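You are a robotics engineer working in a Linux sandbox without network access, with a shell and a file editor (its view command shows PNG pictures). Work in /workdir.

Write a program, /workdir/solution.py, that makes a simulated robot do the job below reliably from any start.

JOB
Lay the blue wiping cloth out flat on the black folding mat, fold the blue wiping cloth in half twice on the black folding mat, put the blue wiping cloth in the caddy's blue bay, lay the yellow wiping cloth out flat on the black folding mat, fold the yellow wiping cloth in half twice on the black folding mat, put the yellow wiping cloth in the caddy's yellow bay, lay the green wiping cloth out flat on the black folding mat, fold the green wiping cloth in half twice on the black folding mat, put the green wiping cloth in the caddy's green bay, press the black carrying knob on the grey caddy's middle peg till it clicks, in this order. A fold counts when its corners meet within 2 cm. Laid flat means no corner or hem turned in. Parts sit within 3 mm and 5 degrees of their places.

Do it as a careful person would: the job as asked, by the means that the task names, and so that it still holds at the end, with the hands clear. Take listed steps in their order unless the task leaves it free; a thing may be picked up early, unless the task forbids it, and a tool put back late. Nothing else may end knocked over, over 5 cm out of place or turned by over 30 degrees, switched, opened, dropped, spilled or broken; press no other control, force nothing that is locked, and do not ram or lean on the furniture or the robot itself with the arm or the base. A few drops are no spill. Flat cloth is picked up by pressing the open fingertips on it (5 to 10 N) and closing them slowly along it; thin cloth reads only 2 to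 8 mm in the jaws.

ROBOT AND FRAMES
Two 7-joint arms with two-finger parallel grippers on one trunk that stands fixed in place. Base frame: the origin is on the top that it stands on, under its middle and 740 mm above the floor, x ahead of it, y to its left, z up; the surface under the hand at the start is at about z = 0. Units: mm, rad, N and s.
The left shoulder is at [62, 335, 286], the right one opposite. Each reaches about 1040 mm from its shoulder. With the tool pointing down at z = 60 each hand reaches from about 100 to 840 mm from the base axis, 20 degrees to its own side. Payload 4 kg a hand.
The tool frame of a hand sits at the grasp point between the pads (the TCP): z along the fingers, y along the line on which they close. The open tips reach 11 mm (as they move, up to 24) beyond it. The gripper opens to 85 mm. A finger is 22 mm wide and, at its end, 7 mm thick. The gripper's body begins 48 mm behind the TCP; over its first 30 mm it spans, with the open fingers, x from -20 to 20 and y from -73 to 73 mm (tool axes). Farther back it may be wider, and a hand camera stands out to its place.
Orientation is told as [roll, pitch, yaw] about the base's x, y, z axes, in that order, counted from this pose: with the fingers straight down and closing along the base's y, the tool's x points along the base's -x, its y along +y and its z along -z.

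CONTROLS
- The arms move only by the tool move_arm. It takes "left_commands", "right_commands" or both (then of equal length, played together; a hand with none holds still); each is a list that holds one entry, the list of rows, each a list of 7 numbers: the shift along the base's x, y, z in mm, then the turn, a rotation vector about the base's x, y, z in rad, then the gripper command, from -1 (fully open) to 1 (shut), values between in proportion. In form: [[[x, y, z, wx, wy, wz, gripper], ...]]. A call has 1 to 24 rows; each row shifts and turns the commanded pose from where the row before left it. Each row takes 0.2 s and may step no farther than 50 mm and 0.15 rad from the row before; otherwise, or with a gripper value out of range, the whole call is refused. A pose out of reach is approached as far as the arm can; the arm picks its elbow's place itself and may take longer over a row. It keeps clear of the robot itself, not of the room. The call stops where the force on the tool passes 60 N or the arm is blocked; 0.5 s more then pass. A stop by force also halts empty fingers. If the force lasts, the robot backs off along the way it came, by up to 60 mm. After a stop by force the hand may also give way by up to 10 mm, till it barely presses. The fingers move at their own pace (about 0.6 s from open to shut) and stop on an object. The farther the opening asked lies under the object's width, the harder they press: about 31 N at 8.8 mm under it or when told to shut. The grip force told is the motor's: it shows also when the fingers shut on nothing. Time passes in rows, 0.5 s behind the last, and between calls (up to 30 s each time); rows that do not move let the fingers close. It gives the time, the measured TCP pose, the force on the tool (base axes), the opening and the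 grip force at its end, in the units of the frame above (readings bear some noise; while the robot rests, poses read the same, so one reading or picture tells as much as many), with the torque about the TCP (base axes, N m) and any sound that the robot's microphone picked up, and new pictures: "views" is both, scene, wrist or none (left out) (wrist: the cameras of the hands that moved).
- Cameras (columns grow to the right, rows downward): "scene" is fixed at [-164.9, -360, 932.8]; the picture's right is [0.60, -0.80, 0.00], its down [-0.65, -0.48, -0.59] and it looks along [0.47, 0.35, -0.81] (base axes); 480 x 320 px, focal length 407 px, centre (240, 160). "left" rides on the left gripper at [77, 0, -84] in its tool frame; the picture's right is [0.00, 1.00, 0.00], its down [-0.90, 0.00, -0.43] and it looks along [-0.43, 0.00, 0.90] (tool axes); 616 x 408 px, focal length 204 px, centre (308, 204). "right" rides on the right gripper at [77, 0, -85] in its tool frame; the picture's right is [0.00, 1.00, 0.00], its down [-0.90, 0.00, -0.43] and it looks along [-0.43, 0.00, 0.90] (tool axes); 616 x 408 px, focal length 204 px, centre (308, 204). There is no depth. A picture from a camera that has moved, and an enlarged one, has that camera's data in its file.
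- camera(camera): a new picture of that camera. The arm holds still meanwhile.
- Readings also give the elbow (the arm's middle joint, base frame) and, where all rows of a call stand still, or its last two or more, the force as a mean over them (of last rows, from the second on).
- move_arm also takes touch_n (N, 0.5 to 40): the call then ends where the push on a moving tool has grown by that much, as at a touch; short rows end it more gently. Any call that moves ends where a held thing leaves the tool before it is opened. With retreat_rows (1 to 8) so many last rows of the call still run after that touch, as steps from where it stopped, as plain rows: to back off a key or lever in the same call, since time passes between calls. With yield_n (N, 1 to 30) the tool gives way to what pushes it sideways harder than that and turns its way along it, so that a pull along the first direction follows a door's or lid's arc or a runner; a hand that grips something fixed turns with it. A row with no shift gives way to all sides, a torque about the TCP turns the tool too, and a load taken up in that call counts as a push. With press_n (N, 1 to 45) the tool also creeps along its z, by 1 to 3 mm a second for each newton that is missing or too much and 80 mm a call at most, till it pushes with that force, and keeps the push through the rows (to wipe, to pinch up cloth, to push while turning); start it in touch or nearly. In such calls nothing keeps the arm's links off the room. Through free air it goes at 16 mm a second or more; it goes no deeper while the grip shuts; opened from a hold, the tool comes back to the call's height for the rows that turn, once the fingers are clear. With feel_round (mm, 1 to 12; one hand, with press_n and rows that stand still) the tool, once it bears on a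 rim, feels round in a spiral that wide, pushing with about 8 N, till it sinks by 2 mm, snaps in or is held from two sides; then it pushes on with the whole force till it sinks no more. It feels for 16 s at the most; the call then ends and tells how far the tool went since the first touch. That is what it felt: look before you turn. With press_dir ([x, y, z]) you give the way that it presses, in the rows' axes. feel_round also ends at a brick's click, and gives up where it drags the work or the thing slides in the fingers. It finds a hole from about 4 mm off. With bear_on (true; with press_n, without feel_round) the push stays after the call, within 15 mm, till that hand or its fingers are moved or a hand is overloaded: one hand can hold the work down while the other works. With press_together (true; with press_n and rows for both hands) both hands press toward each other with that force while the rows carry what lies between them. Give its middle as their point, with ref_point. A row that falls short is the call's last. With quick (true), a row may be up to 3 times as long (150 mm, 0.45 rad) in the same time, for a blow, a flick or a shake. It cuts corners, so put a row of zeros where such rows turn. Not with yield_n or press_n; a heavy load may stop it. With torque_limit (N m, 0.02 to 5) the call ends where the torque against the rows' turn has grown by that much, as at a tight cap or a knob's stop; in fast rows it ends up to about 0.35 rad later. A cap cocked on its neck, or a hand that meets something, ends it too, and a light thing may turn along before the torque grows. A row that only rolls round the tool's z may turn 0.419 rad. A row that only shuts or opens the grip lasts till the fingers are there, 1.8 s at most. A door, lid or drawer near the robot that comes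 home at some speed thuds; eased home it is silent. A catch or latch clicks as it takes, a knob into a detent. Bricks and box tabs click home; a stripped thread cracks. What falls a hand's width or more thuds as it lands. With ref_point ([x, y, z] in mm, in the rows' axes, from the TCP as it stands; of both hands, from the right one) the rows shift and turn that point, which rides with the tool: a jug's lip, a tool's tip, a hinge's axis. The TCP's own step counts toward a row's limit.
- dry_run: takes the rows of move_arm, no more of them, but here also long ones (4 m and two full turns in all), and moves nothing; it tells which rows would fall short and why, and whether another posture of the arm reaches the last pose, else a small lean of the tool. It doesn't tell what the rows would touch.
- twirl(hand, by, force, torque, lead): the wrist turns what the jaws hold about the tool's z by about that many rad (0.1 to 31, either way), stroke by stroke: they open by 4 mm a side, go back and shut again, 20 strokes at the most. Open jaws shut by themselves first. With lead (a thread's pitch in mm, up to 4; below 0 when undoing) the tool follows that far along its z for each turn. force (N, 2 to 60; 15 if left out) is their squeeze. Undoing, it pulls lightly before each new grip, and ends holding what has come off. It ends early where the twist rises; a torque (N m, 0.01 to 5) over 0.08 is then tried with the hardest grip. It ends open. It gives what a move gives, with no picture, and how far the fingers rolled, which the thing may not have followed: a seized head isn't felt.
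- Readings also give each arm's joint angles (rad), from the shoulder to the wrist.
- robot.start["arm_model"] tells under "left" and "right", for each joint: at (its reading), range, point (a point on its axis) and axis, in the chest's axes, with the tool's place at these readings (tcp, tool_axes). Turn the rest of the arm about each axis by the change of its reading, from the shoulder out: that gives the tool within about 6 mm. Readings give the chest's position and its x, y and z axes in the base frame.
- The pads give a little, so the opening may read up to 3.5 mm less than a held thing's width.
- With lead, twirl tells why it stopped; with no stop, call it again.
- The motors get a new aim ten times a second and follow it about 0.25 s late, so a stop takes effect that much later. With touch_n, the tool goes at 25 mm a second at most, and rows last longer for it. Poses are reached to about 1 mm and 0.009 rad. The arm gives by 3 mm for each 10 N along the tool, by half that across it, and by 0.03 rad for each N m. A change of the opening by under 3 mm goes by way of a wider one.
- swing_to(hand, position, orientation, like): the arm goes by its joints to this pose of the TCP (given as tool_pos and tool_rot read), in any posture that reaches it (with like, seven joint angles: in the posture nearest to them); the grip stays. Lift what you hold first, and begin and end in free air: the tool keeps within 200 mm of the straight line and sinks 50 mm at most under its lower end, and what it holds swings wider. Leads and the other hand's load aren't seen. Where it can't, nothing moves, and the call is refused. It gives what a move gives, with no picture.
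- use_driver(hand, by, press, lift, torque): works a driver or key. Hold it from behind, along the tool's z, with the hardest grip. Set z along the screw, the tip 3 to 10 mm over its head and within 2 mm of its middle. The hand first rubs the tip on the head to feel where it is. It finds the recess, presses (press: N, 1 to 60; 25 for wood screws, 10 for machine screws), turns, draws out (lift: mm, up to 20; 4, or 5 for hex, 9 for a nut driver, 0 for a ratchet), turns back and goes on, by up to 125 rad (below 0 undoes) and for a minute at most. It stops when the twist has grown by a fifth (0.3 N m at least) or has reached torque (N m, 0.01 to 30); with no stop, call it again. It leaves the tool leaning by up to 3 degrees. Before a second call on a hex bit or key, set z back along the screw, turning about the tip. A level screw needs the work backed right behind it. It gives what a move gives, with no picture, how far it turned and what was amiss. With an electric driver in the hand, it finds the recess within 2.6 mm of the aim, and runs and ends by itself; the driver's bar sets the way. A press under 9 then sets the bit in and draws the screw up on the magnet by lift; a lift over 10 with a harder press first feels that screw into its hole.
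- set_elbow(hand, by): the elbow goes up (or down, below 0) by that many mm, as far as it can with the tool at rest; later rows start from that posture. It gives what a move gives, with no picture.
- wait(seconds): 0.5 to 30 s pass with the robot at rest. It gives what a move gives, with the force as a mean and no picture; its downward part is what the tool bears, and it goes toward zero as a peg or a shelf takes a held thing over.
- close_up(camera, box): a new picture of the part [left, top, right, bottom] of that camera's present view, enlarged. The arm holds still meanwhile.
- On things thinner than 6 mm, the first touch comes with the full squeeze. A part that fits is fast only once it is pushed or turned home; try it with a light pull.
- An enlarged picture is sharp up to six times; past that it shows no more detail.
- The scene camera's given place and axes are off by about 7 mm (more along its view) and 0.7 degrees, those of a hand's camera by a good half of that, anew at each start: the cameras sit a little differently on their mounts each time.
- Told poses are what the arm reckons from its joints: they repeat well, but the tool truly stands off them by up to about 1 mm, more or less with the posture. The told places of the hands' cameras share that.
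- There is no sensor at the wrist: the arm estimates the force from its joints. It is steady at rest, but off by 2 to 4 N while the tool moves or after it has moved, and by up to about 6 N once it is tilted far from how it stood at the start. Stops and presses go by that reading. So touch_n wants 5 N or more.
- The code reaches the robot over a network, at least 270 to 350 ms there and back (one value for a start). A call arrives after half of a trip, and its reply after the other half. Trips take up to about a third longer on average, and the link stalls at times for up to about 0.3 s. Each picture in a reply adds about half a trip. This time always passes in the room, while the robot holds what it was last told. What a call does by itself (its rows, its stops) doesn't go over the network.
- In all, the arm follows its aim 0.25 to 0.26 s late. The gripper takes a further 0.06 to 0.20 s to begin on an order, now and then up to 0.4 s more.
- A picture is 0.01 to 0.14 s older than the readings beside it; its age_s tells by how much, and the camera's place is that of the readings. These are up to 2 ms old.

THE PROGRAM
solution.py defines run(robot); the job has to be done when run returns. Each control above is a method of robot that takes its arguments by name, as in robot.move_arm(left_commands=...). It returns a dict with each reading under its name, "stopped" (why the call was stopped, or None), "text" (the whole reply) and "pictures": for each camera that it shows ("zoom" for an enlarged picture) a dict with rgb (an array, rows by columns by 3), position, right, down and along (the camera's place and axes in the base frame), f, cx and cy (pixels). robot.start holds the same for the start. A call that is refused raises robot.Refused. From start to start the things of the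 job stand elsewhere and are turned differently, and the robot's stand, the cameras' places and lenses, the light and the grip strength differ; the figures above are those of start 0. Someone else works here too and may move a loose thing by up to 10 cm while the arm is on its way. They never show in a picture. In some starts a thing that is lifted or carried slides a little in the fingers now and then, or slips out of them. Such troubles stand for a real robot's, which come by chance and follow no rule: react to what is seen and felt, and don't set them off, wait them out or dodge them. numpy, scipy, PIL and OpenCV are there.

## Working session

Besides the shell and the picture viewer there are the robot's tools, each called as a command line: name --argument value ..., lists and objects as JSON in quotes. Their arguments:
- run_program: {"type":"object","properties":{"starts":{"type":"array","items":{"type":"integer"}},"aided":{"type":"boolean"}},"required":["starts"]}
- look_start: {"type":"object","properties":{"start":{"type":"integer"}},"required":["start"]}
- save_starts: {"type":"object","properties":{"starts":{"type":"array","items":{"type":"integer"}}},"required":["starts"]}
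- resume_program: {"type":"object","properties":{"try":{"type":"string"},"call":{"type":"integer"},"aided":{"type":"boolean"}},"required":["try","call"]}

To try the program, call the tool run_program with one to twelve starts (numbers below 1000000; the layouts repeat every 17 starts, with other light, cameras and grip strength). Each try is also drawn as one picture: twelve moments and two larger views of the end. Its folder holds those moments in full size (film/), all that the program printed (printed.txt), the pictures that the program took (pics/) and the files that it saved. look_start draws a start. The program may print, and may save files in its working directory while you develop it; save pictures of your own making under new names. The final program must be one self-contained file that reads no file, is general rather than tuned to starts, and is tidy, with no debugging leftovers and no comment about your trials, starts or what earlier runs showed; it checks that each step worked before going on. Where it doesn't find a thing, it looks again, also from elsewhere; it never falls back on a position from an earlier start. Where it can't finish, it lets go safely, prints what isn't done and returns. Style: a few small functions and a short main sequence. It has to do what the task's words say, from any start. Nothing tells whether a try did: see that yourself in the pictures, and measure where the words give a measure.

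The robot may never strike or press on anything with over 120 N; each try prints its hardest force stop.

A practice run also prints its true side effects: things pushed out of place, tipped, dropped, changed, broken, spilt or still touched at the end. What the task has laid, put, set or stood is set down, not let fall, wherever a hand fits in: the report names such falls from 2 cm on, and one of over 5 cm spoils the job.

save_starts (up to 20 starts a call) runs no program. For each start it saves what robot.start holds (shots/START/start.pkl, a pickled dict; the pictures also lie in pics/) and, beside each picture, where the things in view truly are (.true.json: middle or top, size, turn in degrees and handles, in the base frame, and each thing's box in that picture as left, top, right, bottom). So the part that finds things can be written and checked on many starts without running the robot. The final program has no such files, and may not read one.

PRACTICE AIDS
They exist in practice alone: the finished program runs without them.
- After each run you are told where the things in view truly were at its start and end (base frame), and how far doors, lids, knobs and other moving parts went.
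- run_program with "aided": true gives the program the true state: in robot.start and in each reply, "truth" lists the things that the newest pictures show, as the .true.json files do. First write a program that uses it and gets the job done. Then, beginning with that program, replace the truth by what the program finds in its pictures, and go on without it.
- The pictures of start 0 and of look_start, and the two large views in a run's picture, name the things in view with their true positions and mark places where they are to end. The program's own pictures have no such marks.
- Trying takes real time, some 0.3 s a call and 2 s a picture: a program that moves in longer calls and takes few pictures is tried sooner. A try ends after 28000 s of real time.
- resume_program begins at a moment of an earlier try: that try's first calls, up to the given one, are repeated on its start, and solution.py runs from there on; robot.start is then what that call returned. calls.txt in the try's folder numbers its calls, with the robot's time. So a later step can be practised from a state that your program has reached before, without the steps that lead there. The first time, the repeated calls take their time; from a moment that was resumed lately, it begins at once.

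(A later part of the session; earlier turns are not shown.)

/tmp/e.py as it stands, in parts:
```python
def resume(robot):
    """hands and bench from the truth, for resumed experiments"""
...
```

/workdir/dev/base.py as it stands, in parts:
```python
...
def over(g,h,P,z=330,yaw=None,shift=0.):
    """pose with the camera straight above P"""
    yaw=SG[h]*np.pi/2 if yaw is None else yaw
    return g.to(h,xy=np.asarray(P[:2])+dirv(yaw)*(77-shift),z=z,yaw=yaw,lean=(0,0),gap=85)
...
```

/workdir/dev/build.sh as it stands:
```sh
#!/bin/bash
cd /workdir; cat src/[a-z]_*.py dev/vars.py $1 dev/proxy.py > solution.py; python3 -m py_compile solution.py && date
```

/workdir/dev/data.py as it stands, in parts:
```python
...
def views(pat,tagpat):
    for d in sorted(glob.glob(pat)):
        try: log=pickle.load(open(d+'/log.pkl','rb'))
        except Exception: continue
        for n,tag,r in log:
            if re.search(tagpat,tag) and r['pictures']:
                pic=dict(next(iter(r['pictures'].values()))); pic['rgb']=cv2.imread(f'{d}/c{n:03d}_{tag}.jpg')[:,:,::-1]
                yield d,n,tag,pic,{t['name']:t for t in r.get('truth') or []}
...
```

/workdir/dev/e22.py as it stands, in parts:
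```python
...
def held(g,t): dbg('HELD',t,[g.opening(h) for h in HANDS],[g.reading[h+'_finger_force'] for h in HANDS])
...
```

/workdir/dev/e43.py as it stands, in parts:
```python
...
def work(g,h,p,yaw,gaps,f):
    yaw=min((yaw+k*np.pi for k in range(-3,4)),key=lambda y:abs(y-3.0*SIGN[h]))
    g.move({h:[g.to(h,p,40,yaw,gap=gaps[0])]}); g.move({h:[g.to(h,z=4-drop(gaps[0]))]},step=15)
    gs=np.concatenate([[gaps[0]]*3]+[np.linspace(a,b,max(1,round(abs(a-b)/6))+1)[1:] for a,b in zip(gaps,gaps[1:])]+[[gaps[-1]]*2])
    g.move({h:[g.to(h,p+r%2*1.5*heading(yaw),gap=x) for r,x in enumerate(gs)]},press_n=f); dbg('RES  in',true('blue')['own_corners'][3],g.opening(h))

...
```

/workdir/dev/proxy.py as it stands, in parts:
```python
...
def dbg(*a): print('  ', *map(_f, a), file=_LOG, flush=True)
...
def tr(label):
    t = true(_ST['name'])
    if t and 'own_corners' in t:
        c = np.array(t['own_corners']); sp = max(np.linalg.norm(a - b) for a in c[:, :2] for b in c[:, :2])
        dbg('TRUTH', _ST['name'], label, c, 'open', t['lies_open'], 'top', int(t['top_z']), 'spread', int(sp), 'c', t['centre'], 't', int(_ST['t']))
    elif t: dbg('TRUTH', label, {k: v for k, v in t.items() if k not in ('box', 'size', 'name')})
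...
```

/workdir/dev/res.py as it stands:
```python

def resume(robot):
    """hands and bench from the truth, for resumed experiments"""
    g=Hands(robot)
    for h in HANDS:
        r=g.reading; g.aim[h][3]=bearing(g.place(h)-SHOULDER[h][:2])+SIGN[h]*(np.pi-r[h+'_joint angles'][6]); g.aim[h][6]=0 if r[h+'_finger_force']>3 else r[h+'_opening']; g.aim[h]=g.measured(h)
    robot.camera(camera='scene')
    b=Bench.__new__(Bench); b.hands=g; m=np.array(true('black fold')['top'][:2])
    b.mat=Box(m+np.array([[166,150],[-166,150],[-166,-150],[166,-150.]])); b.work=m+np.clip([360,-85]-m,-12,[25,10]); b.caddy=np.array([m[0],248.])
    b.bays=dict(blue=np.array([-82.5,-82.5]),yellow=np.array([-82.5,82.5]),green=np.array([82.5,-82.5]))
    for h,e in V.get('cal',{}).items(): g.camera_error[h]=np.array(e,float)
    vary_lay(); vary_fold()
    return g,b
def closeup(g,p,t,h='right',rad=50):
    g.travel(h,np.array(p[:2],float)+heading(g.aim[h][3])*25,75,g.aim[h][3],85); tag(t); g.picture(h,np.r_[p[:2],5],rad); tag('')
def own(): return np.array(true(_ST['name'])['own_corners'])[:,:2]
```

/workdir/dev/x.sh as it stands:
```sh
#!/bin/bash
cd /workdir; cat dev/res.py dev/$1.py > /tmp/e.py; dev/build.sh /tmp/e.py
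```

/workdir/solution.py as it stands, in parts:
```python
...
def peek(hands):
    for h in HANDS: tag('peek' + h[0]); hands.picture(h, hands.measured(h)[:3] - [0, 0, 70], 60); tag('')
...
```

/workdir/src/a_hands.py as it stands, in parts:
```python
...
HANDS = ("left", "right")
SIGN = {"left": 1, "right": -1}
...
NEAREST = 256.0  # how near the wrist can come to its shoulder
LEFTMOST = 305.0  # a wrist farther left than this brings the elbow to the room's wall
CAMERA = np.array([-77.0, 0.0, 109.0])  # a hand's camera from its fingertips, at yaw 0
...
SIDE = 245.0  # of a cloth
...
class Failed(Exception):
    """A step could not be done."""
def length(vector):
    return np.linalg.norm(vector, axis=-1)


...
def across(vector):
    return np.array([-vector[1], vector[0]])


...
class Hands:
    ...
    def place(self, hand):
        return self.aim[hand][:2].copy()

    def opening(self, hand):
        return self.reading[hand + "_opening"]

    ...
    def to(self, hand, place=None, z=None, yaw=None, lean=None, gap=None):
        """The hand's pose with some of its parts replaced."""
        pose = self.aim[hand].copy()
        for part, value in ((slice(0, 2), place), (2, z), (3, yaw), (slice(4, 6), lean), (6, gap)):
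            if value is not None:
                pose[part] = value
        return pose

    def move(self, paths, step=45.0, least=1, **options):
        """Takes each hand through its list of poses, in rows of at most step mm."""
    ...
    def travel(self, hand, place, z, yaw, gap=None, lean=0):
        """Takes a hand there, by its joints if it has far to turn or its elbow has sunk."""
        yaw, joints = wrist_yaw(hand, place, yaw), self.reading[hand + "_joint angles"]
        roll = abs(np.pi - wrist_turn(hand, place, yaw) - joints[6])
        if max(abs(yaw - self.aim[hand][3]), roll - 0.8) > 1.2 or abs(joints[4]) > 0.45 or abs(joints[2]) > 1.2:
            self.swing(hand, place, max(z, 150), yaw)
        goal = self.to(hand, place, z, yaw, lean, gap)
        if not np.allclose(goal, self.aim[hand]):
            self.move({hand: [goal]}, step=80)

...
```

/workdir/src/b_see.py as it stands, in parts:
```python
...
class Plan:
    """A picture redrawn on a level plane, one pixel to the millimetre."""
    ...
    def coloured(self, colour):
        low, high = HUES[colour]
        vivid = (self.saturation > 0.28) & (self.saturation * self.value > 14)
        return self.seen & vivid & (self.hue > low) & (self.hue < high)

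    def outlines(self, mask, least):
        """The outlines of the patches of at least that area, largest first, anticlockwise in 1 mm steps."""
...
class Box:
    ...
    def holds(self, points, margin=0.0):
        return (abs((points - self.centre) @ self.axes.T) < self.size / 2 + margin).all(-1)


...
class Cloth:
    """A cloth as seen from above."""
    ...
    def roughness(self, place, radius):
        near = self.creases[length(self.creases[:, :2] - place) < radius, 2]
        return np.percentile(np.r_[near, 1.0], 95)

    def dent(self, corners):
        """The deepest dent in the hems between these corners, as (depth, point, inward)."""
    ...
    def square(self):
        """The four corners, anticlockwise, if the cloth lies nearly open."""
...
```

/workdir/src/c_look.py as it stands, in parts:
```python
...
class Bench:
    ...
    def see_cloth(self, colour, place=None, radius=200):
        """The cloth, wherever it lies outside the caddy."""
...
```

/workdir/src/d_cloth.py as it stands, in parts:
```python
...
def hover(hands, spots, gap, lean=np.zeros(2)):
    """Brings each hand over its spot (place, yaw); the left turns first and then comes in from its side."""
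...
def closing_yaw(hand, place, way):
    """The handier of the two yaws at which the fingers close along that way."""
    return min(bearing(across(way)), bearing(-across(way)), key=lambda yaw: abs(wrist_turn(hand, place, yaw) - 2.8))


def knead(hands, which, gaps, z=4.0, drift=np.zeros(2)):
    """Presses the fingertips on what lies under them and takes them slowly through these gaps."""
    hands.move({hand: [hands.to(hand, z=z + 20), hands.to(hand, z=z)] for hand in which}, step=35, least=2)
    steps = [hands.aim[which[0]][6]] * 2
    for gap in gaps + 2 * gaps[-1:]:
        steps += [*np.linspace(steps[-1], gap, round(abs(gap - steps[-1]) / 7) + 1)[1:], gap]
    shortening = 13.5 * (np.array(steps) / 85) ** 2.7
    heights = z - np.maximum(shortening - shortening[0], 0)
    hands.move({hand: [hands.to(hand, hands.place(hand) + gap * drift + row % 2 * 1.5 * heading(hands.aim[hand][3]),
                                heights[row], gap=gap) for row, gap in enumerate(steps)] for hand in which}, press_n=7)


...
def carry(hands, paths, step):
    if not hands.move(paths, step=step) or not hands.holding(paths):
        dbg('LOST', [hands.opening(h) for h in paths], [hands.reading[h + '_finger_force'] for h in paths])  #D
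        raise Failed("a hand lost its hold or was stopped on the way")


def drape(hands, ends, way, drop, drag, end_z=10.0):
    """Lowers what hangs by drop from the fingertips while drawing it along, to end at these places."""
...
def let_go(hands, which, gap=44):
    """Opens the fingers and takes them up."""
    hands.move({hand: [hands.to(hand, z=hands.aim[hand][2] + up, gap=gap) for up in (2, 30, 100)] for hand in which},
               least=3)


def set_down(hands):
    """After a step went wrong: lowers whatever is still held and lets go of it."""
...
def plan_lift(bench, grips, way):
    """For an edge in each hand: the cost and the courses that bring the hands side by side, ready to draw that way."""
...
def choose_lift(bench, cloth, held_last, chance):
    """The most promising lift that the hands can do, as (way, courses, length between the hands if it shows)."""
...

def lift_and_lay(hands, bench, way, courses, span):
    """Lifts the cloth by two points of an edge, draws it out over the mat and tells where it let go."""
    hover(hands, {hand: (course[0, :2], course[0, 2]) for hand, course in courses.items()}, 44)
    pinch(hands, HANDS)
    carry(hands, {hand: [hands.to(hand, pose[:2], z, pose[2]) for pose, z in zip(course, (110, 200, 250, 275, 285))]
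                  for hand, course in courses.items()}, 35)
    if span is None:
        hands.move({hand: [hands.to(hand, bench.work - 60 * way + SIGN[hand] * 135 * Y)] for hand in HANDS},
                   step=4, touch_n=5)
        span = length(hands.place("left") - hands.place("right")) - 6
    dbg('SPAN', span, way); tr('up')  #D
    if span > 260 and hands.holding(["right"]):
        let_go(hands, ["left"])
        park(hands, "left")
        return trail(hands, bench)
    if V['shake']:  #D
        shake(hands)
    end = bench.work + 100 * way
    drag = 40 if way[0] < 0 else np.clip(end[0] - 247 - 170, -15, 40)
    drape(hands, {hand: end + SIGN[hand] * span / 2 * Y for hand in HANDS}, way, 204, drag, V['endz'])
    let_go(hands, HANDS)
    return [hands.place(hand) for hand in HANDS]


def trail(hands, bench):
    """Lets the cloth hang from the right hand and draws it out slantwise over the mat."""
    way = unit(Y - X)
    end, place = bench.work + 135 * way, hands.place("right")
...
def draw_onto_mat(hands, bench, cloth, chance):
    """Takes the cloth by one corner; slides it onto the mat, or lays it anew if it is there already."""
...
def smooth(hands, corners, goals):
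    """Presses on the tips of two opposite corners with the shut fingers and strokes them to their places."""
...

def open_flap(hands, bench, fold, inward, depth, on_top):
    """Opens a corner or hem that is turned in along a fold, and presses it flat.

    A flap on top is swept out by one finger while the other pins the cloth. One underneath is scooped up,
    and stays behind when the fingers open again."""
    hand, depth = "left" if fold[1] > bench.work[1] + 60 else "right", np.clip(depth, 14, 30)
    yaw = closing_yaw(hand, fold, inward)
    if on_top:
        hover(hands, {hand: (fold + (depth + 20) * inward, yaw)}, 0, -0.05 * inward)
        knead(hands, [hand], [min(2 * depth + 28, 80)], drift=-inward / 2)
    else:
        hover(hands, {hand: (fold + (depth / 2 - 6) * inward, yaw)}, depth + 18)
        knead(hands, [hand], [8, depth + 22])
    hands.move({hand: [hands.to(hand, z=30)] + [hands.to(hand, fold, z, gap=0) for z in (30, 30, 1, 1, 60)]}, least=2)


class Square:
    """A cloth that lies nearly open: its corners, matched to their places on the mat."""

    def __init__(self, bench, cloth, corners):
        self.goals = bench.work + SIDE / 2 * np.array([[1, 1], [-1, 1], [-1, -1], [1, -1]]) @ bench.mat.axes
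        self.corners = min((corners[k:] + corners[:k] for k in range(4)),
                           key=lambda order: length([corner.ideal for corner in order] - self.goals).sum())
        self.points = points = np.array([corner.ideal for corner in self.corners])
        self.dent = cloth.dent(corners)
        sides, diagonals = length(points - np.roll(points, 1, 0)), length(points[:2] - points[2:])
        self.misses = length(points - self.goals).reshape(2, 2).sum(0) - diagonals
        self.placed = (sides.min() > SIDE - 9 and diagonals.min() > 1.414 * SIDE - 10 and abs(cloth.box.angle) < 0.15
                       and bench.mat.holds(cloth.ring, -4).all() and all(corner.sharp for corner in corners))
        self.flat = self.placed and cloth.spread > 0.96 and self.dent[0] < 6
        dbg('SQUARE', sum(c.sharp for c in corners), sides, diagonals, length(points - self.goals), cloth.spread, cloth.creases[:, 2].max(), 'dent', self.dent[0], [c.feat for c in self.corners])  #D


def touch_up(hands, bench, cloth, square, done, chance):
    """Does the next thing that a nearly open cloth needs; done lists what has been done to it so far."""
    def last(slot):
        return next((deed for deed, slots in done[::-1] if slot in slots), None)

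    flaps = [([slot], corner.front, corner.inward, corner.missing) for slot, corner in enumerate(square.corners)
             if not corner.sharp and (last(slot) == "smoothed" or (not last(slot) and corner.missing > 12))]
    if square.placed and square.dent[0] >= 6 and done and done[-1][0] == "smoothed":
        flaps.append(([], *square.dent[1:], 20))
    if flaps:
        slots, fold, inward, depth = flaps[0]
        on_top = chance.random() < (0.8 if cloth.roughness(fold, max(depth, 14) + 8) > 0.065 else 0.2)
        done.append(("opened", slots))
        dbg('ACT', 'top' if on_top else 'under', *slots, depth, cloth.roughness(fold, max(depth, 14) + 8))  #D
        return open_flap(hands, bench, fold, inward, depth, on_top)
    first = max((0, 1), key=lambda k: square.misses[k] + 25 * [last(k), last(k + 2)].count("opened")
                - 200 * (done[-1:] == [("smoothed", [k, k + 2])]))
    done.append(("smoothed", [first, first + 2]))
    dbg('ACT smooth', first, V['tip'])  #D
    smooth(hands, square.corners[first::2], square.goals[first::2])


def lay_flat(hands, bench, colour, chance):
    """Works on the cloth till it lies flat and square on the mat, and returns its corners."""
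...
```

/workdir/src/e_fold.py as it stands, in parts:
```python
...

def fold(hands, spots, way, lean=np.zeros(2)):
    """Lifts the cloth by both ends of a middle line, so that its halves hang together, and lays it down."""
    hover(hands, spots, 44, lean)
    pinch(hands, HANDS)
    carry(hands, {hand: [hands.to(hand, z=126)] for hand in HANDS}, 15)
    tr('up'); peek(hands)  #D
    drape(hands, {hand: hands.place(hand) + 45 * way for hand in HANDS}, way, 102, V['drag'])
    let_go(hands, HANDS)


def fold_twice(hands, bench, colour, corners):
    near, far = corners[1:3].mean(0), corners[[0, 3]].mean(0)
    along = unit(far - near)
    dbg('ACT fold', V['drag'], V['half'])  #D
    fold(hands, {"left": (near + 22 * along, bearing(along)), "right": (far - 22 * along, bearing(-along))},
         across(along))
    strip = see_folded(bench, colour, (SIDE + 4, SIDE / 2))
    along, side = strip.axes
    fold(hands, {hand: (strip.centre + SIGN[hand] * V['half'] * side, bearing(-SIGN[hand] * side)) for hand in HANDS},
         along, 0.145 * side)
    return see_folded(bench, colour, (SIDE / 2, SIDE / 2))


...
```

```bash
cd /workdir && grep RES runs/035_start7/log.txt | grep -v back| cut -c1-130; cat > dev/t8.py <<'E'
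import pickle,glob,re,sys,numpy as np
for d in sorted(glob.glob(f'runs/{sys.argv[1]}*')):
    R={n:r for n,t,r in pickle.load(open(d+'/log.pkl','rb'))}; k=0
    for l in open(d+'/log.txt'):
        if l[0]=='#': n=int(l.split()[0][1:])
        if 'TRUTH' in l: col=l.split()[1]
        if 'ACT fold' in l: k=1
        elif k and 'PINCHED' in l:
            k+=1
            if k==3:
                k=0; T=[next(t for t in R[m]['truth'] if t['name'].startswith(col)) for m in (n-1,n)]
                a,b=(np.array(t['own_corners']) for t in T); o=np.lexsort((a[:,2],a[:,0]>a[:,0].mean()))
                p=np.array(R[n-1]['right_tool_pos']); q=R[n]['right_tool_pos']
                print(d[-7:],n,'dx',(b-a)[o,0],'z',a[o,2],'off',np.round(p[0]-a[:,0].mean()),'in',np.round(p[1]+3.5-a[o,1]),'z',p[2],q[2],'o',R[n+1]['right_opening'],'top',T[1]['top_z'],'F',np.round(R[n]['right_contact_force'][2]))
E
python3 dev/t8.py 045
```

```text
   RES 44 7 7 dx [-20,-26,25,21] dy [-20,-19,-17,-15] o 2.90 15.80 top 25.00
   RES 44 7 3.20 dx [-15,-18,23,24] dy [-13,-12,-16,-16] o 1.90 11.00 top 23.00
   RES 44 3 7 dx [-13,-19,22,22] dy [-12,-13,-13,-12] o 1.90 17.50 top 22.00
   RES 44 11 7 dx [-13,-16,23,25] dy [-11,-10,-13,-12] o 1.90 24.40 top 20.00
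   RES 44 7 22 dx [-15,-22,22,23] dy [-9,-8,-9,-8] o 10.90 24.80 top 28.00
   RES 64 7 7 dx [-24,-31,42,44] dy [-20,-15,-17,-11] o 2.90 15.80 top 30.00
   RES 84 7 7 dx [-36,-53,53,48] dy [-22,3,-14,-8] o 4.00 7.70 top 36.00
   RES 84 4 4.50 dx [-16,-38,47,42] dy [-17,-15,4,4] o 4.50 5.20 top 38.00
_start0 125 dx [ 19.  26. -14. -20.] z [ 3.  7.  3. 13.] off -3.0 in [ 6. 13.  1.  8.] z 27.2 29.3 o 2.2 top 26.0 F 7.0
_start0 436 dx [ 12.  25. -20. -14.] z [7. 8. 3. 5.] off -3.0 in [  9.  17.   3. -10.] z 27.5 28.8 o 2.2 top 21.0 F 8.0
_start0 535 dx [ 36.  16.  -6. -17.] z [3. 3. 3. 5.] off -5.0 in [13.  8.  8. 11.] z 27.9 29.0 o 2.2 top 23.0 F 7.0
_start1 380 dx [ 17.  17. -15.  -8.] z [ 3.  3. 11. 15.] off -3.0 in [15. 11.  8. -8.] z 27.8 28.5 o 2.0 top 23.0 F 5.0
start14 105 dx [ 19.  18. -15. -18.] z [4. 4. 3. 3.] off -1.0 in [10.  8.  3. 11.] z 27.3 28.3 o 2.0 top 23.0 F 5.0
start14 272 dx [ 19.  22. -13. -14.] z [ 5. 19.  3.  6.] off -1.0 in [ 9. 10.  4. 11.] z 27.6 28.3 o 2.0 top 23.0 F 7.0
start14 389 dx [ 19.  19. -16. -14.] z [3. 3. 3. 6.] off -1.0 in [  5.   8.   7. -17.] z 27.6 27.6 o 2.4 top 26.0 F 7.0
_start2 104 dx [ 17.  25. -16. -17.] z [ 6. 13.  5.  7.] off -0.0 in [14. 12.  6. 10.] z 27.5 28.4 o 2.3 top 22.0 F 7.0
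_start2 250 dx [ 18.  19. -16. -18.] z [10. 15.  9. 10.] off -2.0 in [11. 12.  7.  8.] z 27.4 28.5 o 3.9 top 22.0 F 7.0
_start2 340 dx [ 20.  18. -17. -18.] z [3. 3. 3. 7.] off -1.0 in [19. 14.  6. 10.] z 27.4 28.3 o 2.1 top 23.0 F 8.0
_start2 548 dx [ 12.  18.  -5. -18.] z [ 3. 11.  3.  8.] off -6.0 in [  1.   5. -23.  -7.] z 27.7 27.9 o 2.1 top 27.0 F 6.0
_start3 205 dx [ 13.  10. -12. -18.] z [3. 5. 3. 3.] off -2.0 in [15.  5.  3. 11.] z 27.7 28.3 o 2.0 top 24.0 F 6.0
_start4 86 dx [ 15.  16. -17. -18.] z [3. 3. 3. 8.] off -4.0 in [ 9. 13.  6. 12.] z 27.6 28.7 o 3.7 top 21.0 F 6.0
_start4 200 dx [ 18.  26. -16. -16.] z [ 6. 11.  3.  4.] off -2.0 in [15. 17.  3.  9.] z 27.7 29.0 o 2.0 top 23.0 F 6.0
_start4 387 dx [ 20.  25. -27. -18.] z [3. 3. 5. 8.] off -2.0 in [ 0.  8. 10.  8.] z 27.3 29.0 o 2.0 top 22.0 F 7.0
_start5 216 dx [ 25.  18. -13. -18.] z [3. 3. 5. 7.] off -3.0 in [19.  9. -0.  6.] z 27.3 28.6 o 2.0 top 22.0 F 4.0
_start5 350 dx [ 20.  21. -14. -15.] z [ 3. 12.  3.  4.] off -3.0 in [-0. 11.  1. 13.] z 27.6 27.9 o 2.0 top 22.0 F 5.0
_start6 88 dx [ 20.  16. -19. -19.] z [ 5.  5.  3. 12.] off -2.0 in [14. 12.  6. 11.] z 27.9 28.8 o 2.0 top 23.0 F 8.0
_start7 122 dx [ 19.  22. -20. -17.] z [3. 3. 4. 5.] off 0.0 in [10. 12. 12.  8.] z 27.2 28.8 o 1.9 top 24.0 F 7.0
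_start8 182 dx [ 21.  20. -14. -17.] z [3. 3. 3. 9.] off -2.0 in [13.  9.  2. 16.] z 28.5 28.4 o 2.0 top 22.0 F 7.0
_start8 345 dx [ 18.  20. -14. -18.] z [ 3. 11.  9. 10.] off -1.0 in [ 4.  6. 14. 18.] z 27.6 28.8 o 2.5 top 23.0 F 8.0
```

```bash
cd /workdir && cat dev/data.py; cat > dev/t9.py <<'E'
"""views right after a lift: features against true tuck depth"""
import sys; sys.path.insert(0,'dev')
from t3 import *
out=[];ims=[]
for D in sorted(glob.glob(f'runs/{sys.argv[1]}*')):
    txt=open(D+'/log.txt').read()
    for d,n,tag,pic,T in views(D,'_see'):
        before=txt.split(f'\n#{n} ')[0]; acts=re.findall(r'ACT (\w+)',before); col=tag.split('_')[0]; t=T.get(col+' wiping cloth')
        if not acts or acts[-1]!='lift' or t['lies_open']<.8: continue
        p=Plan(pic,np.array(t['centre'][:2]),200); R=p.outlines(p.coloured(col)&(p.points[...,1]<85),2000); cl=Cloth(p,R[0]); sq=cl.square()
        if not sq: continue
        P=np.array([c.point for c in sq]); I=np.array([c.ideal for c in sq]); c=np.array(t['own_corners'])[:,:2]
        D2=c[np.argmin(length(P[:,None]-c),1)]-I; err=length(D2-np.median(D2,0))
        m=re.findall(r'SPAN ([\d.]+) \[(-?1)',before)[-1]; way=int(m[1]); held=np.argsort(-way*P[:,0]); h,f=held[:2],held[2:]
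        h=h[np.argsort(P[h,1])]; f=f[np.argsort(P[f,1])]; o=np.r_[h,f]
        prev=re.findall(r'TRUTH \w+ see .* open ([\d.]+)',before)[-1]; prom=re.findall(r'PAIR ([\d.]+)',before)[-1]
        out.append((cl.spread,f"{d.split('start')[1]:>2}#{n:<3} prev {prev:4} pr {prom} span {float(m[0]):.0f} spr {cl.spread:.2f} held {length(I[h[0]]-I[h[1]]):.0f} far {length(I[f[0]]-I[f[1]]):.0f} sides {np.int32(length(I[h]-I[f]))} {''.join('S' if sq[k].sharp else '-' for k in o)} err {np.int32(err[o])}"))
for s,l in sorted(out): print(l)
E
python3 dev/t9.py 045
```

```text
import pickle,glob,cv2,numpy as np,re
def views(pat,tagpat):
    for d in sorted(glob.glob(pat)):
        try: log=pickle.load(open(d+'/log.pkl','rb'))
        except Exception: continue
        for n,tag,r in log:
            if re.search(tagpat,tag) and r['pictures']:
                pic=dict(next(iter(r['pictures'].values()))); pic['rgb']=cv2.imread(f'{d}/c{n:03d}_{tag}.jpg')[:,:,::-1]
                yield d,n,tag,pic,{t['name']:t for t in r.get('truth') or []}
def sheet(ims,cols,out='v/a.png'):
    while len(ims)%cols: ims.append(ims[0]*0)
    cv2.imwrite(out,np.vstack([np.hstack(ims[i:i+cols]) for i in range(0,len(ims),cols)]))
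 1#448 prev 0.39 pr 0.11 span 171 spr 0.84 held 213 far 230 sides [233 239] ---S err [ 2 73 31  2]
 1#40  prev 0.39 pr 0.15 span 201 spr 0.85 held 214 far 214 sides [245 193] S-SS err [ 3 36  4  4]
 2#404 prev 0.64 pr 1.24 span 201 spr 0.86 held 234 far 205 sides [225 247] SSS- err [18 12 24 31]
 6#547 prev 0.59 pr 0.10 span 181 spr 0.88 held 237 far 226 sides [195 241] --S- err [33  2  2 48]
10#54  prev 0.60 pr 0.16 span 165 spr 0.88 held 232 far 239 sides [219 203] S--S err [ 6 47 21  6]
 9#54  prev 0.66 pr 0.91 span 196 spr 0.88 held 229 far 200 sides [229 236] -SSS err [ 6  1 40  1]
 2#183 prev 0.66 pr 0.86 span 185 spr 0.91 held 245 far 238 sides [209 233] ---S err [11 28 22 11]
 8#306 prev 0.73 pr 0.39 span 198 spr 0.91 held 235 far 246 sides [216 228] -S-S err [ 6  7 15  4]
 0#493 prev 0.54 pr 0.25 span 182 spr 0.92 held 242 far 246 sides [226 234] SSSS err [5 9 3 3]
 1#462 prev 0.82 pr 0.07 span 164 spr 0.92 held 238 far 239 sides [223 225] --S- err [45  3  3 11]
 3#295 prev 0.57 pr 0.39 span 210 spr 0.92 held 248 far 251 sides [198 222] -SS- err [23  8  8 42]
 7#68  prev 0.79 pr 0.72 span 206 spr 0.93 held 243 far 246 sides [224 232] SS-S err [ 7  5 20  3]
 1#262 prev 0.92 pr 0.51 span 189 spr 0.93 held 225 far 218 sides [243 234] -S-S err [ 1 19 41  1]
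14#229 prev 0.32 pr 0.09 span 204 spr 0.93 held 227 far 248 sides [236 240] -SS- err [18  3  3 28]
 4#591 prev 0.91 pr 1.50 span 191 spr 0.93 held 240 far 230 sides [247 241] S-SS err [ 9 16 15  9]
 9#352 prev 0.96 pr 0.90 span 202 spr 0.93 held 251 far 223 sides [228 235] -SS- err [21  0  0 47]
10#155 prev 0.91 pr 0.32 span 179 spr 0.93 held 246 far 243 sides [249 208] -SS- err [23  3  3 43]
 9#558 prev 0.94 pr 1.48 span 198 spr 0.94 held 248 far 244 sides [235 227] -SS- err [16  1  1 34]
 9#250 prev 0.95 pr 1.06 span 201 spr 0.94 held 249 far 221 sides [242 229] -SS- err [18  2  2 47]
 9#158 prev 0.92 pr 1.09 span 205 spr 0.95 held 245 far 244 sides [218 233] S--S err [ 0  8 46  0]
 0#364 prev 0.96 pr 0.98 span 199 spr 0.95 held 245 far 239 sides [227 229] --SS err [16  7  1  1]
 3#54  prev 0.69 pr 1.04 span 202 spr 0.95 held 248 far 211 sides [237 238] SSSS err [12  9 31  9]
 6#55  prev 0.68 pr 0.94 span 191 spr 0.95 held 231 far 247 sides [242 224] SSSS err [5 2 5 2]
 1#313 prev 0.91 pr 0.32 span 174 spr 0.95 held 248 far 249 sides [228 232] -SS- err [60  2  2  6]
10#363 prev 0.95 pr 0.35 span 157 spr 0.95 held 212 far 248 sides [243 235] SSS- err [30  5  5 27]
 9#663 prev 0.93 pr 0.55 span 199 spr 0.95 held 238 far 241 sides [236 232] SSS- err [ 1  1  6 33]
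 0#589 prev 0.63 pr 0.19 span 174 spr 0.95 held 241 far 243 sides [220 238] -SS- err [23  6  2  8]
10#554 prev 0.98 pr 0.43 span 167 spr 0.95 held 218 far 247 sides [240 234] SSS- err [29  5  5 28]
 1#552 prev 0.95 pr 1.41 span 204 spr 0.95 held 225 far 248 sides [228 238] SS-S err [12  7 34  7]
 2#307 prev 0.76 pr 0.75 span 199 spr 0.95 held 233 far 246 sides [236 230] S-SS err [2 6 2 1]
 2#71  prev 0.93 pr 0.15 span 179 spr 0.96 held 243 far 243 sides [240 232] SSSS err [3 4 1 1]
 5#286 prev 0.77 pr 0.31 span 175 spr 0.96 held 236 far 243 sides [231 245] SSSS err [ 4 16 10  4]
 3#490 prev 0.96 pr 1.05 span 208 spr 0.96 held 246 far 244 sides [223 234] SSS- err [ 9  7  7 41]
 7#211 prev 0.84 pr 0.33 span 198 spr 0.96 held 241 far 244 sides [239 234] ---S err [ 3 36 14  3]
 2#497 prev 0.92 pr 0.65 span 204 spr 0.96 held 240 far 245 sides [232 242] S-S- err [ 2 11  2 15]
 8#404 prev 0.56 pr 0.55 span 164 spr 0.96 held 195 far 248 sides [240 244] S-SS err [ 6 50  8  6]
 7#531 prev 0.96 pr 0.50 span 205 spr 0.97 held 253 far 253 sides [229 232] SSS- err [ 9  6  4 47]
 4#167 prev 0.77 pr 1.64 span 202 spr 0.97 held 257 far 243 sides [230 238] -SSS err [ 4 10  1  1]
 1#646 prev 0.97 pr 0.67 span 201 spr 0.97 held 241 far 244 sides [238 233] SS-- err [ 4 13 29  4]
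14#54  prev 0.72 pr 0.91 span 190 spr 0.97 held 245 far 247 sides [234 226] -SSS err [14  7  2  3]
 8#617 prev 0.97 pr 0.32 span 202 spr 0.97 held 247 far 218 sides [248 242] SS-S err [ 7  8 39  6]
10#261 prev 0.95 pr 0.47 span 198 spr 0.98 held 253 far 223 sides [238 245] S--S err [ 5 35 43  5]
 3#595 prev 0.92 pr 0.49 span 195 spr 0.99 held 250 far 234 sides [233 228] S-S- err [17  9  9 21]
 5#593 prev 0.97 pr 1.66 span 207 spr 0.99 held 250 far 250 sides [251 236] SS-S err [ 7 12 36  7]
 7#321 prev 0.98 pr 0.88 span 202 spr 0.99 held 250 far 253 sides [230 231] S-S- err [ 9  3  3 47]
 4#354 prev 0.84 pr 1.65 span 202 spr 0.99 held 237 far 244 sides [237 241] SSSS err [2 7 5 2]
 5#183 prev 0.72 pr 1.58 span 198 spr 0.99 held 247 far 235 sides [245 245] SSSS err [ 6 14  5 10]
 7#430 prev 0.98 pr 0.42 span 202 spr 0.99 held 239 far 251 sides [237 247] SSS- err [11  6  6 49]
 3#401 prev 0.97 pr 0.54 span 197 spr 0.99 held 234 far 243 sides [248 236] SS-S err [15  7 31  2]
 8#512 prev 0.94 pr 0.99 span 204 spr 1.00 held 244 far 251 sides [235 247] SSS- err [ 8  5  5 45]
 8#149 prev 0.91 pr 1.57 span 194 spr 1.00 held 247 far 253 sides [234 228] S-SS err [3 8 3 3]
 4#53  prev 0.72 pr 0.90 span 200 spr 1.00 held 243 far 247 sides [229 242] SSSS err [7 4 1 2]
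 3#158 prev 0.95 pr 1.06 span 206 spr 1.00 held 234 far 247 sides [245 235] S-SS err [10  3  5  0]
 5#504 prev 0.75 pr 0.12 span 177 spr 1.00 held 238 far 255 sides [253 240] -SSS err [38  8  9 12]
```

```bash
cd /workdir && for s in 1 5 8; do grep -B5 -A1 -E "TEXT.*(limit|blocked)" runs/045_start$s/log.txt | cut -c1-230; echo; done; cat runs/045*/log.txt | grep TEXT | sed -E 's/[0-9.-]+/N/g' | cut -c1-150 | sort | uniq -c | sort -rn | head -8; for s in 14 2; do grep -B2 "ACT fold" runs/045_start$s/log.txt | tail -3 | cut -c1-200; done
```

```text
#331 [1118] t=807.8 swing  l=[439,52,174] y1.6 F[0,0,0] o=43.5/0.2 e[243,233]
#332 [1119] t=809.3 move_  l=[439,52,173] y1.6 F[0,0,0] o=0.0/34.5 e[246,233]
#333 [1120] t=810.8 move_  l=[439,-40,114] y1.6 F[0,0,0] o=0.0/33.9 e[280,162]
#334 [1123] t=812.4 move_  l=[438,-39,29] y1.6 F[0,0,-1] o=0.0/34.1 e[306,136] r=[186,-204,28] y-1.6 F[0,0,-2] o=0.0/31.4 e[264,-215]
#335 [1133] t=815.4 move_  l=[461,1,27] y1.6 F[1,0,0] o=0.0/34.4 e[323,164] r=[193,-209,26] y-1.5 F[-1,0,3] o=0.0/0.1 e[278,-242]
   TEXT stopped in row 11 (right hand): the force on the tool passed its limit at 68 N (the readings are from after the stop); the commanded pose is now the measured one
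#336 [1137] t=816.9 move_  l=[460,0,134] y1.6 F[0,0,0] o=0.0/34.2 e[282,195] r=[191,-210,134] y-1.6 F[0,0,0] o=0.0/0.0 e[98,-334]

#505 [2234] t=1337.6 swing  r=[260,-178,174] y-0.8 F[0,2,-3] o=44.0/0.0 e[95,-330]
#506 [2235] t=1339.2 move_  r=[259,-178,114] y-0.9 F[0,0,-3] o=0.0/29.7 e[181,-309]
#507 [2237] t=1340.8 move_  r=[260,-178,28] y-0.8 F[1,0,-1] o=0.0/29.4 e[258,-234]
#508 [2244] t=1344.7 move_  r=[237,-198,19] y-0.8 F[1,1,2] o=70.4/1.5 e[265,-225]
#509 [2248] t=1347.3 move_  r=[229,-205,27] y-0.9 F[0,0,0] o=0.0/29.7 e[264,-239]
   TEXT stopped in row 10 (right hand): the force on the tool passed its limit at 60 N (the readings are from after the stop); the commanded pose is now the measured one
#510 [2252] t=1351.5 swing yellow_see r=[371,-98,330] y-0.9 F[1,1,-1] o=0.0/29.9 e[132,-296]

#357 [1571] t=928.7 swing bay l=[402,259,330] y1.6 F[0,0,2] o=44.0/0.0 e[102,329]
#358 [1571] t=928.7 close bay 
   spot 2.09
   disc 0.77
#359 [1575] t=932.1 move_ bay l=[508,431,175] y1.6 F[0,-2,1] o=44.0/0.0 e[266,302]
   TEXT stopped in row 4 (left hand): the force on the tool passed its limit at 60 N (the readings are from after the stop); the commanded pose is now the measured one
#360 [1576] t=932.1 close bay 

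      2    TEXT stopped in row N (right hand): the force on the tool passed its limit at N N (the readings are from after the stop); the commanded pose is now
      1    TEXT stopped in row N (right hand): the held thing left the tool; the commanded pose is now the measured one
      1    TEXT stopped in row N (left hand): the held thing left the tool; the commanded pose is now the measured one
      1    TEXT stopped in row N (left hand): the force on the tool passed its limit at N N (the readings are from after the stop); the commanded pose is now 
   TRUTH blue see [[459,37,4],[221,30,9],[229,-210,3],[465,-203,3]] open 0.93 top 11 spread 337 c [345,-85,4] t 1001
   SQUARE 4 [242,243,245,238] [341,344] [4,7,16,8] 0.98 0.07 dent 3.46 [[85,1,-0,2],[81,2,3,3],[90,2,-2,6],[96,2,5,5]]
   ACT fold 20 46
   TRUTH yellow see [[448,32,16],[458,-205,6],[215,-206,3],[217,33,9]] open 0.95 top 16 spread 338 c [335,-85,4] t 1350
   SQUARE 4 [243,240,244,248] [343,346] [3.99,2.78,1.48,3.22] 1.00 0.11 dent 2.81 [[111,2,5,4],[106,2,3,2],[100,3,3,3],[86,1,1,1]]
   ACT fold 20 46
```

```bash
cd /workdir && grep -E "^#2[4-8]" runs/044_start8/log.txt | cut -c1-120; python3 - <<'E'
import pickle,numpy as np
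R={n:r for n,t,r in pickle.load(open('runs/045_start8/log.pkl','rb'))}
for n in (357,359): print(R[n]['left_joint angles'],R[n]['left_tool_rot'],R[n]['left_elbow'])
R={n:r for n,t,r in pickle.load(open('runs/044_start8/log.pkl','rb'))}
for n in (24,26): print(R[n]['left_joint angles'],R[n]['left_tool_rot'],R[n]['left_elbow'])
E
grep -h -i "wall" runs/*/log.txt runs/*/printed.txt 2>/dev/null | cut -c1-200 | sort | uniq -c | sort -rn | head -5
```

```text
#24 [47] t=76.4 move_ knob l=[402,259,330] y1.6 F[0,1,0] o=85.1/0.1 e[106,340]
#25 [47] t=76.4 close knob 
#26 [49] t=79.1 move_ knob l=[511,435,172] y1.6 F[0,-3,0] o=85.1/0.2 e[270,340]
#27 [50] t=79.1 close knob 
#28 [51] t=81.0 move_  l=[511,384,85] y1.6 F[0,1,0] o=56.3/0.0 e[312,343]
[0.155, 0.099, -0.049, 1.681, 0.003, 1.358, 1.368] [-0.002, 0.001, 1.567] [101.9, 329.0, 704.9]
[0.159, 0.515, 0.159, 1.726, 0.412, 0.976, 1.307] [0.021, -0.415, 1.564] [266.2, 302.2, 652.2]
[-0.093, 0.115, -0.332, 1.669, 0.037, 1.367, 1.328] [0.003, 0.0, 1.567] [105.9, 340.0, 703.8]
[-0.023, 0.525, -0.108, 1.73, 0.583, 1.011, 1.154] [0.004, -0.433, 1.569] [269.9, 340.0, 649.8]
```

```bash
cd /workdir && python3 - <<'E'
def sub(p,*pairs):
    s=open(p).read()
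    for a,b in zip(pairs[::2],pairs[1::2]):
        assert s.count(a)==1,(p,a,s.count(a)); s=s.replace(a,b)
    open(p,'w').write(s)
open('dev/ed.py','w').write('''def sub(p,*pairs):
    p='/workdir/src/'+p+'.py' if '/' not in p else p; s=open(p).read()
    for a,b in zip(pairs[::2],pairs[1::2]):
        assert s.count(a)==1,(p,a,s.count(a)); s=s.replace(a,b)
    open(p,'w').write(s)
def span(p,a,b,new):
    p='/workdir/src/'+p+'.py'; s=open(p).read(); i=s.index(a); j=s.index(b,i+1) if b else len(s)
    open(p,'w').write(s[:i]+new+s[j:])
''')
exec(open('dev/ed.py').read())
sub('a_hands','self.move({hand: [goal]}, step=80)','self.move({hand: [goal]}, step=80 if max(place[1], self.aim[hand][1]) < 330 else 30)','LEFTMOST = 305.0','LEFTMOST = 298.0')
sub('d_cloth','''def lift_and_lay(hands, bench, way, courses, span):
    """Lifts the cloth by two points of an edge, draws it out over the mat and tells where it let go."""
''','''def lift_and_lay(hands, bench, way, courses, span, turn_over):
    """Lifts the cloth by two points of an edge, draws it out over the mat and tells where it let go."""
    way = -way if turn_over else way
''','''    let_go(hands, HANDS)
    return [hands.place(hand) for hand in HANDS]
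''','''    let_go(hands, HANDS)
    places = {hand: hands.place(hand) for hand in HANDS}
    if turn_over:
        tr('over')  #D
        sweep(hands, {hand: place + SIGN[hand] * V['lat'] * Y for hand, place in places.items()}, -way, 30)
    return list(places.values())
''','''    end = bench.work + 100 * way
''','''    end = bench.work + 95 * way
''')
span('d_cloth','def open_flap','class Square','''def sweep(hands, folds, inward, depth):
    """Opens flaps that lie on top: one finger sweeps each outward while the other pins the cloth."""
    hands.move({hand: [hands.to(hand, fold + (depth + 20) * inward, 60, lean=-0.05 * inward, gap=0)]
                for hand, fold in folds.items()}, least=3)
    knead(hands, list(folds), [min(2 * depth + 28, 80)], drift=-inward / 2)
    press_creases(hands, folds)


def press_creases(hands, folds):
    hands.move({hand: [hands.to(hand, z=30)] + [hands.to(hand, fold, z, gap=0) for z in (30, 30, 9, 2, 2, 60)]
                for hand, fold in folds.items()}, least=2)


def open_flap(hands, bench, fold, inward, depth, on_top):
    """Opens a corner that is turned in along a fold; a small one underneath is scooped up and let go."""
    hand, depth = "left" if fold[1] > bench.work[1] + 60 else "right", np.clip(depth, 14, 30)
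    hover(hands, {hand: (fold + inward, closing_yaw(hand, fold, inward))}, 0 if on_top else 32)
    if on_top:
        return sweep(hands, {hand: fold}, inward, depth)
    knead(hands, [hand], [8, 36])
    press_creases(hands, {hand: fold})


''')
span('d_cloth','class Square',None,'''class Square:
    """A cloth that lies nearly open: its corners, matched to their places on the mat."""

    def __init__(self, bench, cloth, corners):
        self.goals = bench.work + SIDE / 2 * np.array([[1, 1], [-1, 1], [-1, -1], [1, -1]]) @ bench.mat.axes
        self.corners = min((corners[k:] + corners[:k] for k in range(4)),
                           key=lambda order: length([corner.ideal for corner in order] - self.goals).sum())
        self.points = points = np.array([corner.ideal for corner in self.corners])
        self.dent = cloth.dent(corners)
        sides, diagonals = length(points - np.roll(points, 1, 0)), length(points[:2] - points[2:])
        self.misses = length(points - self.goals).reshape(2, 2).sum(0) - diagonals
        self.placed = (sides.min() > SIDE - 9 and diagonals.min() > 1.414 * SIDE - 10 and abs(cloth.box.angle) < 0.15
                       and bench.mat.holds(cloth.ring, -4).all() and all(corner.sharp for corner in corners))
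        self.flat = self.placed and cloth.spread > 0.96 and self.dent[0] < 6
        dbg('SQUARE', sum(c.sharp for c in corners), sides, diagonals, length(points - self.goals), cloth.spread, cloth.creases[:, 2].max(), 'dent', self.dent[0], [c.feat for c in self.corners])  #D

    def untucked(self, held):
        """Whether no corner seems to lie underneath after the cloth was laid down by these points."""
        order = np.argsort(length(self.points - np.mean(held, axis=0)))
        near, far = (all(self.corners[k].sharp for k in hem) and length(np.subtract(*self.points[hem])) > SIDE - slack
                     for hem, slack in ((order[:2], 16), (order[2:], 11)))
        return far and (near or length(held[0] - held[-1]) > 187)


def touch_up(hands, bench, cloth, square, done):
    """Does the next thing that a nearly open cloth needs, if any is left; done lists what it has had so far."""
    def deeds(slot):
        return [deed for deed, slots in done if slot in slots]

    blunt = [slot for slot, corner in enumerate(square.corners) if not corner.sharp]
    for slot in blunt:
        corner, had = square.corners[slot], deeds(slot)
        if had[-1:] == ["smoothed"] or (not had and corner.missing > 12):
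            shows = cloth.roughness(corner.front, max(corner.missing, 14) + 8) > 0.065
            cures = ["swept"] if corner.missing > 12 else ["swept", "scooped"] if shows else ["scooped", "swept"]
            cure = next((cure for cure in cures if cure not in had), None)
            if cure:
                done.append((cure, [slot]))
                dbg('ACT', 'top' if cure == 'swept' else 'under', slot, int(corner.missing), int(shows))  #D
                open_flap(hands, bench, corner.front, corner.inward, corner.missing, cure == "swept")
            return bool(cure)
    if len(done) > 11 or [deed for deed, _ in done[-4:]] == 4 * ["smoothed"]:
        return False
    first = max((0, 1), key=lambda k: square.misses[k] + 25 * (k in blunt or k + 2 in blunt)
                - 200 * (done[-1:] == [("smoothed", [k, k + 2])]))
    done.append(("smoothed", [first, first + 2]))
    dbg('ACT smooth', first)  #D
    smooth(hands, square.corners[first::2], square.goals[first::2])
    return True


def lay_flat(hands, bench, colour, chance):
    """Works on the cloth till it lies flat and square on the mat, and returns its corners.

    Pressing on a corner that lies underneath only creases it, so such a cloth is turned over."""
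    done, held, turned_over = [], [], False
    for _ in range(V['rounds']):
        tag(colour + '_see', colour)  #D
        cloth = bench.see_cloth(colour)
        corners = cloth.square()
        tr('see'); vary_lay(); tag('')  #D
        square = corners and Square(bench, cloth, corners)
        if square and square.flat:
            return square.points
        try:
            ready = square and (done or turned_over or not held or square.untucked(held))
            if ready and max(one.missing for one in corners) < 45 and touch_up(hands, bench, cloth, square, done):
                continue
            turn_over = bool(square and (done or (held and length(held[0] - held[-1]) > 187)))
            lift = bench.mat.holds(cloth.centre, 10) and choose_lift(bench, cloth, [] if turn_over else held, chance)
            done, turned_over = [], bool(turn_over and lift)
            dbg('ACT', *(('flip' if turn_over else 'lift', V['endz'], V['shake']) if lift else ('draw', V['low'])))  #D
            held = lift_and_lay(hands, bench, *lift, turn_over) if lift else draw_onto_mat(hands, bench, cloth, chance)
        except (Failed, hands.robot.Refused) as trouble:
            dbg('FAILED', trouble)  #D
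            set_down(hands)
    raise Failed(f"the {colour} cloth would not lie flat")
''')
sub('e_fold','def fold(hands, spots, way, lean=np.zeros(2)):','def fold(hands, spots, way, gap, lean=np.zeros(2)):','hover(hands, spots, 44, lean)','hover(hands, spots, gap, lean)',
 '         across(along))','         across(along), 44)','         along, 0.145 * side)',"         along, V['gap'], 0.145 * side)","dbg('ACT fold', V['drag'], V['half'])","dbg('ACT fold', V['drag'], V['gap'], V['half'])",
 '''    carry(hands, {hand: [hands.to(hand, z=126)] for hand in HANDS}, 15)
    tr('up'); peek(hands)  #D
    drape(hands, {hand: hands.place(hand) + 45 * way for hand in HANDS}, way, 102, V['drag'])
    let_go(hands, HANDS)
''','''    drop = (SIDE + 3 - gap) / 2
    carry(hands, {hand: [hands.to(hand, z=drop + 24)] for hand in HANDS}, 15)
    tr('up'); dbg('HELD', [hands.opening(h) for h in HANDS])  #D
    drape(hands, {hand: hands.place(hand) + 45 * way for hand in HANDS}, way, drop, V['drag'])
    let_go(hands, HANDS, gap)
''')
sub('d_cloth','''    hands.move({hand: [hands.to(hand, z=z + 20), hands.to(hand, z=z)] for hand in which}, step=35, least=2)
    steps = [hands.aim[which[0]][6]] * 2
''','''    steps = [hands.aim[which[0]][6]] * 2
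''','''    shortening = 13.5 * (np.array(steps) / 85) ** 2.7
    heights = z - np.maximum(shortening - shortening[0], 0)
''','''    heights = z - np.maximum(13.5 * (np.array(steps) / 85) ** 2.7 - min(steps[0], 2), 0)  # open fingers are shorter
    hands.move({hand: [hands.to(hand, z=heights[0] + up) for up in (20, 0)] for hand in which}, step=35, least=2)
''')
E
cat > dev/vars.py <<'E'

V = dict(colours=['blue', 'yellow', 'green'], rounds=20, tries=1, tmax=1000)
def _pick(*a): return a[_RNG.integers(len(a))]
def vary_lay():
    if _ST['t'] > V['tmax']: raise TimeoutError
    V['tip'] = 11; V['endz'] = _pick(10, 18); V['shake'] = 1; V['low'] = 60; V['lat'] = 4
def vary_fold():
    V['drag'] = 25; V['half'] = 46; V['bite'] = 14; V['z3'] = 10; V['gap'] = _pick(60, 72, 84)
E
cat > dev/e47.py <<'E'
V['cal']=dict(right=[-4.9,2.1,1.0],left=[-1.5,3.3,4.8])
def run(robot):
    g,b=resume(robot); tr('start'); ch=np.random.default_rng(0)
    lift=plan_lift(b,{'left':(np.array([428.,40]),Y),'right':(np.array([432.,-135]),Y)},X)
    lift_and_lay(g,b,X,lift[2],None,True)
    V['rounds']=7; c=lay_flat(g,b,'blue',ch); V['gap']=72
    fold_twice(g,b,'blue',c)
E
dev/x.sh e47
```

```text
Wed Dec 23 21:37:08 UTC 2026
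```

resume_program --try "045_start10" --call 54 --aided true

```text
start 10: the program ran to its end; ended at 324 s after 78 calls; force stops 0; side effects: none; picture: runs/047_start10/film.png
truly, at the start (base frame, mm): blue wiping cloth middle [326.0, -63.0, 16.0], its own corners [[389.0, 8.0, 3.0], [378.0, -103.0, 3.0], [307.0, -188.0, 3.0], [291.0, -23.0, 5.0]], 41% lying open; black folding mat top [360.0, -95.0, 2.0], turned -90.0 degrees; caddy's blue bay top [278.0, 166.0, 4.0], turned -90.0 degrees; yellow wiping cloth middle [254.0, -357.0, 15.0], its own corners [[184.0, -376.0, 25.0], [223.0, -452.0, 1.0], [373.0, -290.0, 2.0], [204.0, -260.0, 1.0]], 42% lying open; caddy's yellow bay top [278.0, 331.0, 4.0], turned -90.0 degrees; green wiping cloth middle [505.0, -365.0, 17.0], its own corners [[393.0, -302.0, 1.0], [545.0, -318.0, 1.0], [592.0, -353.0, 1.0], [546.0, -482.0, 1.0]], 39% lying open; caddy's green bay top [443.0, 166.0, 4.0], turned -90.0 degrees; black carrying knob middle [480.0, 354.0, 29.0], turned 91.0 degrees; glove box middle [670.0, 140.0, 30.0], turned -93.0 degrees; swab box middle [670.0, -70.0, 23.0], turned -91.0 degrees; grey caddy middle [360.0, 248.0, 27.0], turned -90.0 degrees; hand paste tin middle [670.0, -260.0, 30.0], turned -90.0 degrees
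truly, at the end (base frame, mm): blue wiping cloth middle [356.0, -76.0, 4.0], its own corners [[301.0, 47.0, 7.0], [263.0, -179.0, 12.0], [459.0, -201.0, 11.0], [479.0, 35.0, 11.0]], 84% lying open; black folding mat top [360.0, -95.0, 2.0], turned -90.0 degrees; caddy's blue bay top [278.0, 166.0, 4.0], turned -90.0 degrees; yellow wiping cloth middle [254.0, -357.0, 15.0], its own corners [[184.0, -376.0, 25.0], [223.0, -452.0, 1.0], [373.0, -290.0, 2.0], [204.0, -260.0, 1.0]], 42% lying open; caddy's yellow bay top [278.0, 331.0, 4.0], turned -90.0 degrees; green wiping cloth middle [505.0, -365.0, 17.0], its own corners [[393.0, -302.0, 1.0], [545.0, -318.0, 1.0], [592.0, -353.0, 1.0], [546.0, -482.0, 1.0]], 39% lying open; caddy's green bay top [443.0, 166.0, 4.0], turned -90.0 degrees; black carrying knob middle [480.0, 354.0, 29.0], turned 91.0 degrees; swab box middle [670.0, -70.0, 23.0], turned -91.0 degrees; glove box middle [670.0, 140.0, 30.0], turned -93.0 degrees; grey caddy middle [360.0, 248.0, 27.0], turned -90.0 degrees; hand paste tin middle [670.0, -260.0, 30.0], turned -90.0 degrees
):
  File "solution.py", line 1113, in run
    try: _run(_Proxy(robot))
         ~~~~^^^^^^^^^^^^^^^
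  File "solution.py", line 1061, in run
    V['rounds']=7; c=lay_flat(g,b,'blue',ch); V['gap']=72
                     ~~~~~~~~^^^^^^^^^^^^^^^
  File "solution.py", line 824, in lay_flat
    raise Failed(f"the {colour} cloth would not lie flat")
<run_path>.Failed: the blue cloth would not lie flat
```

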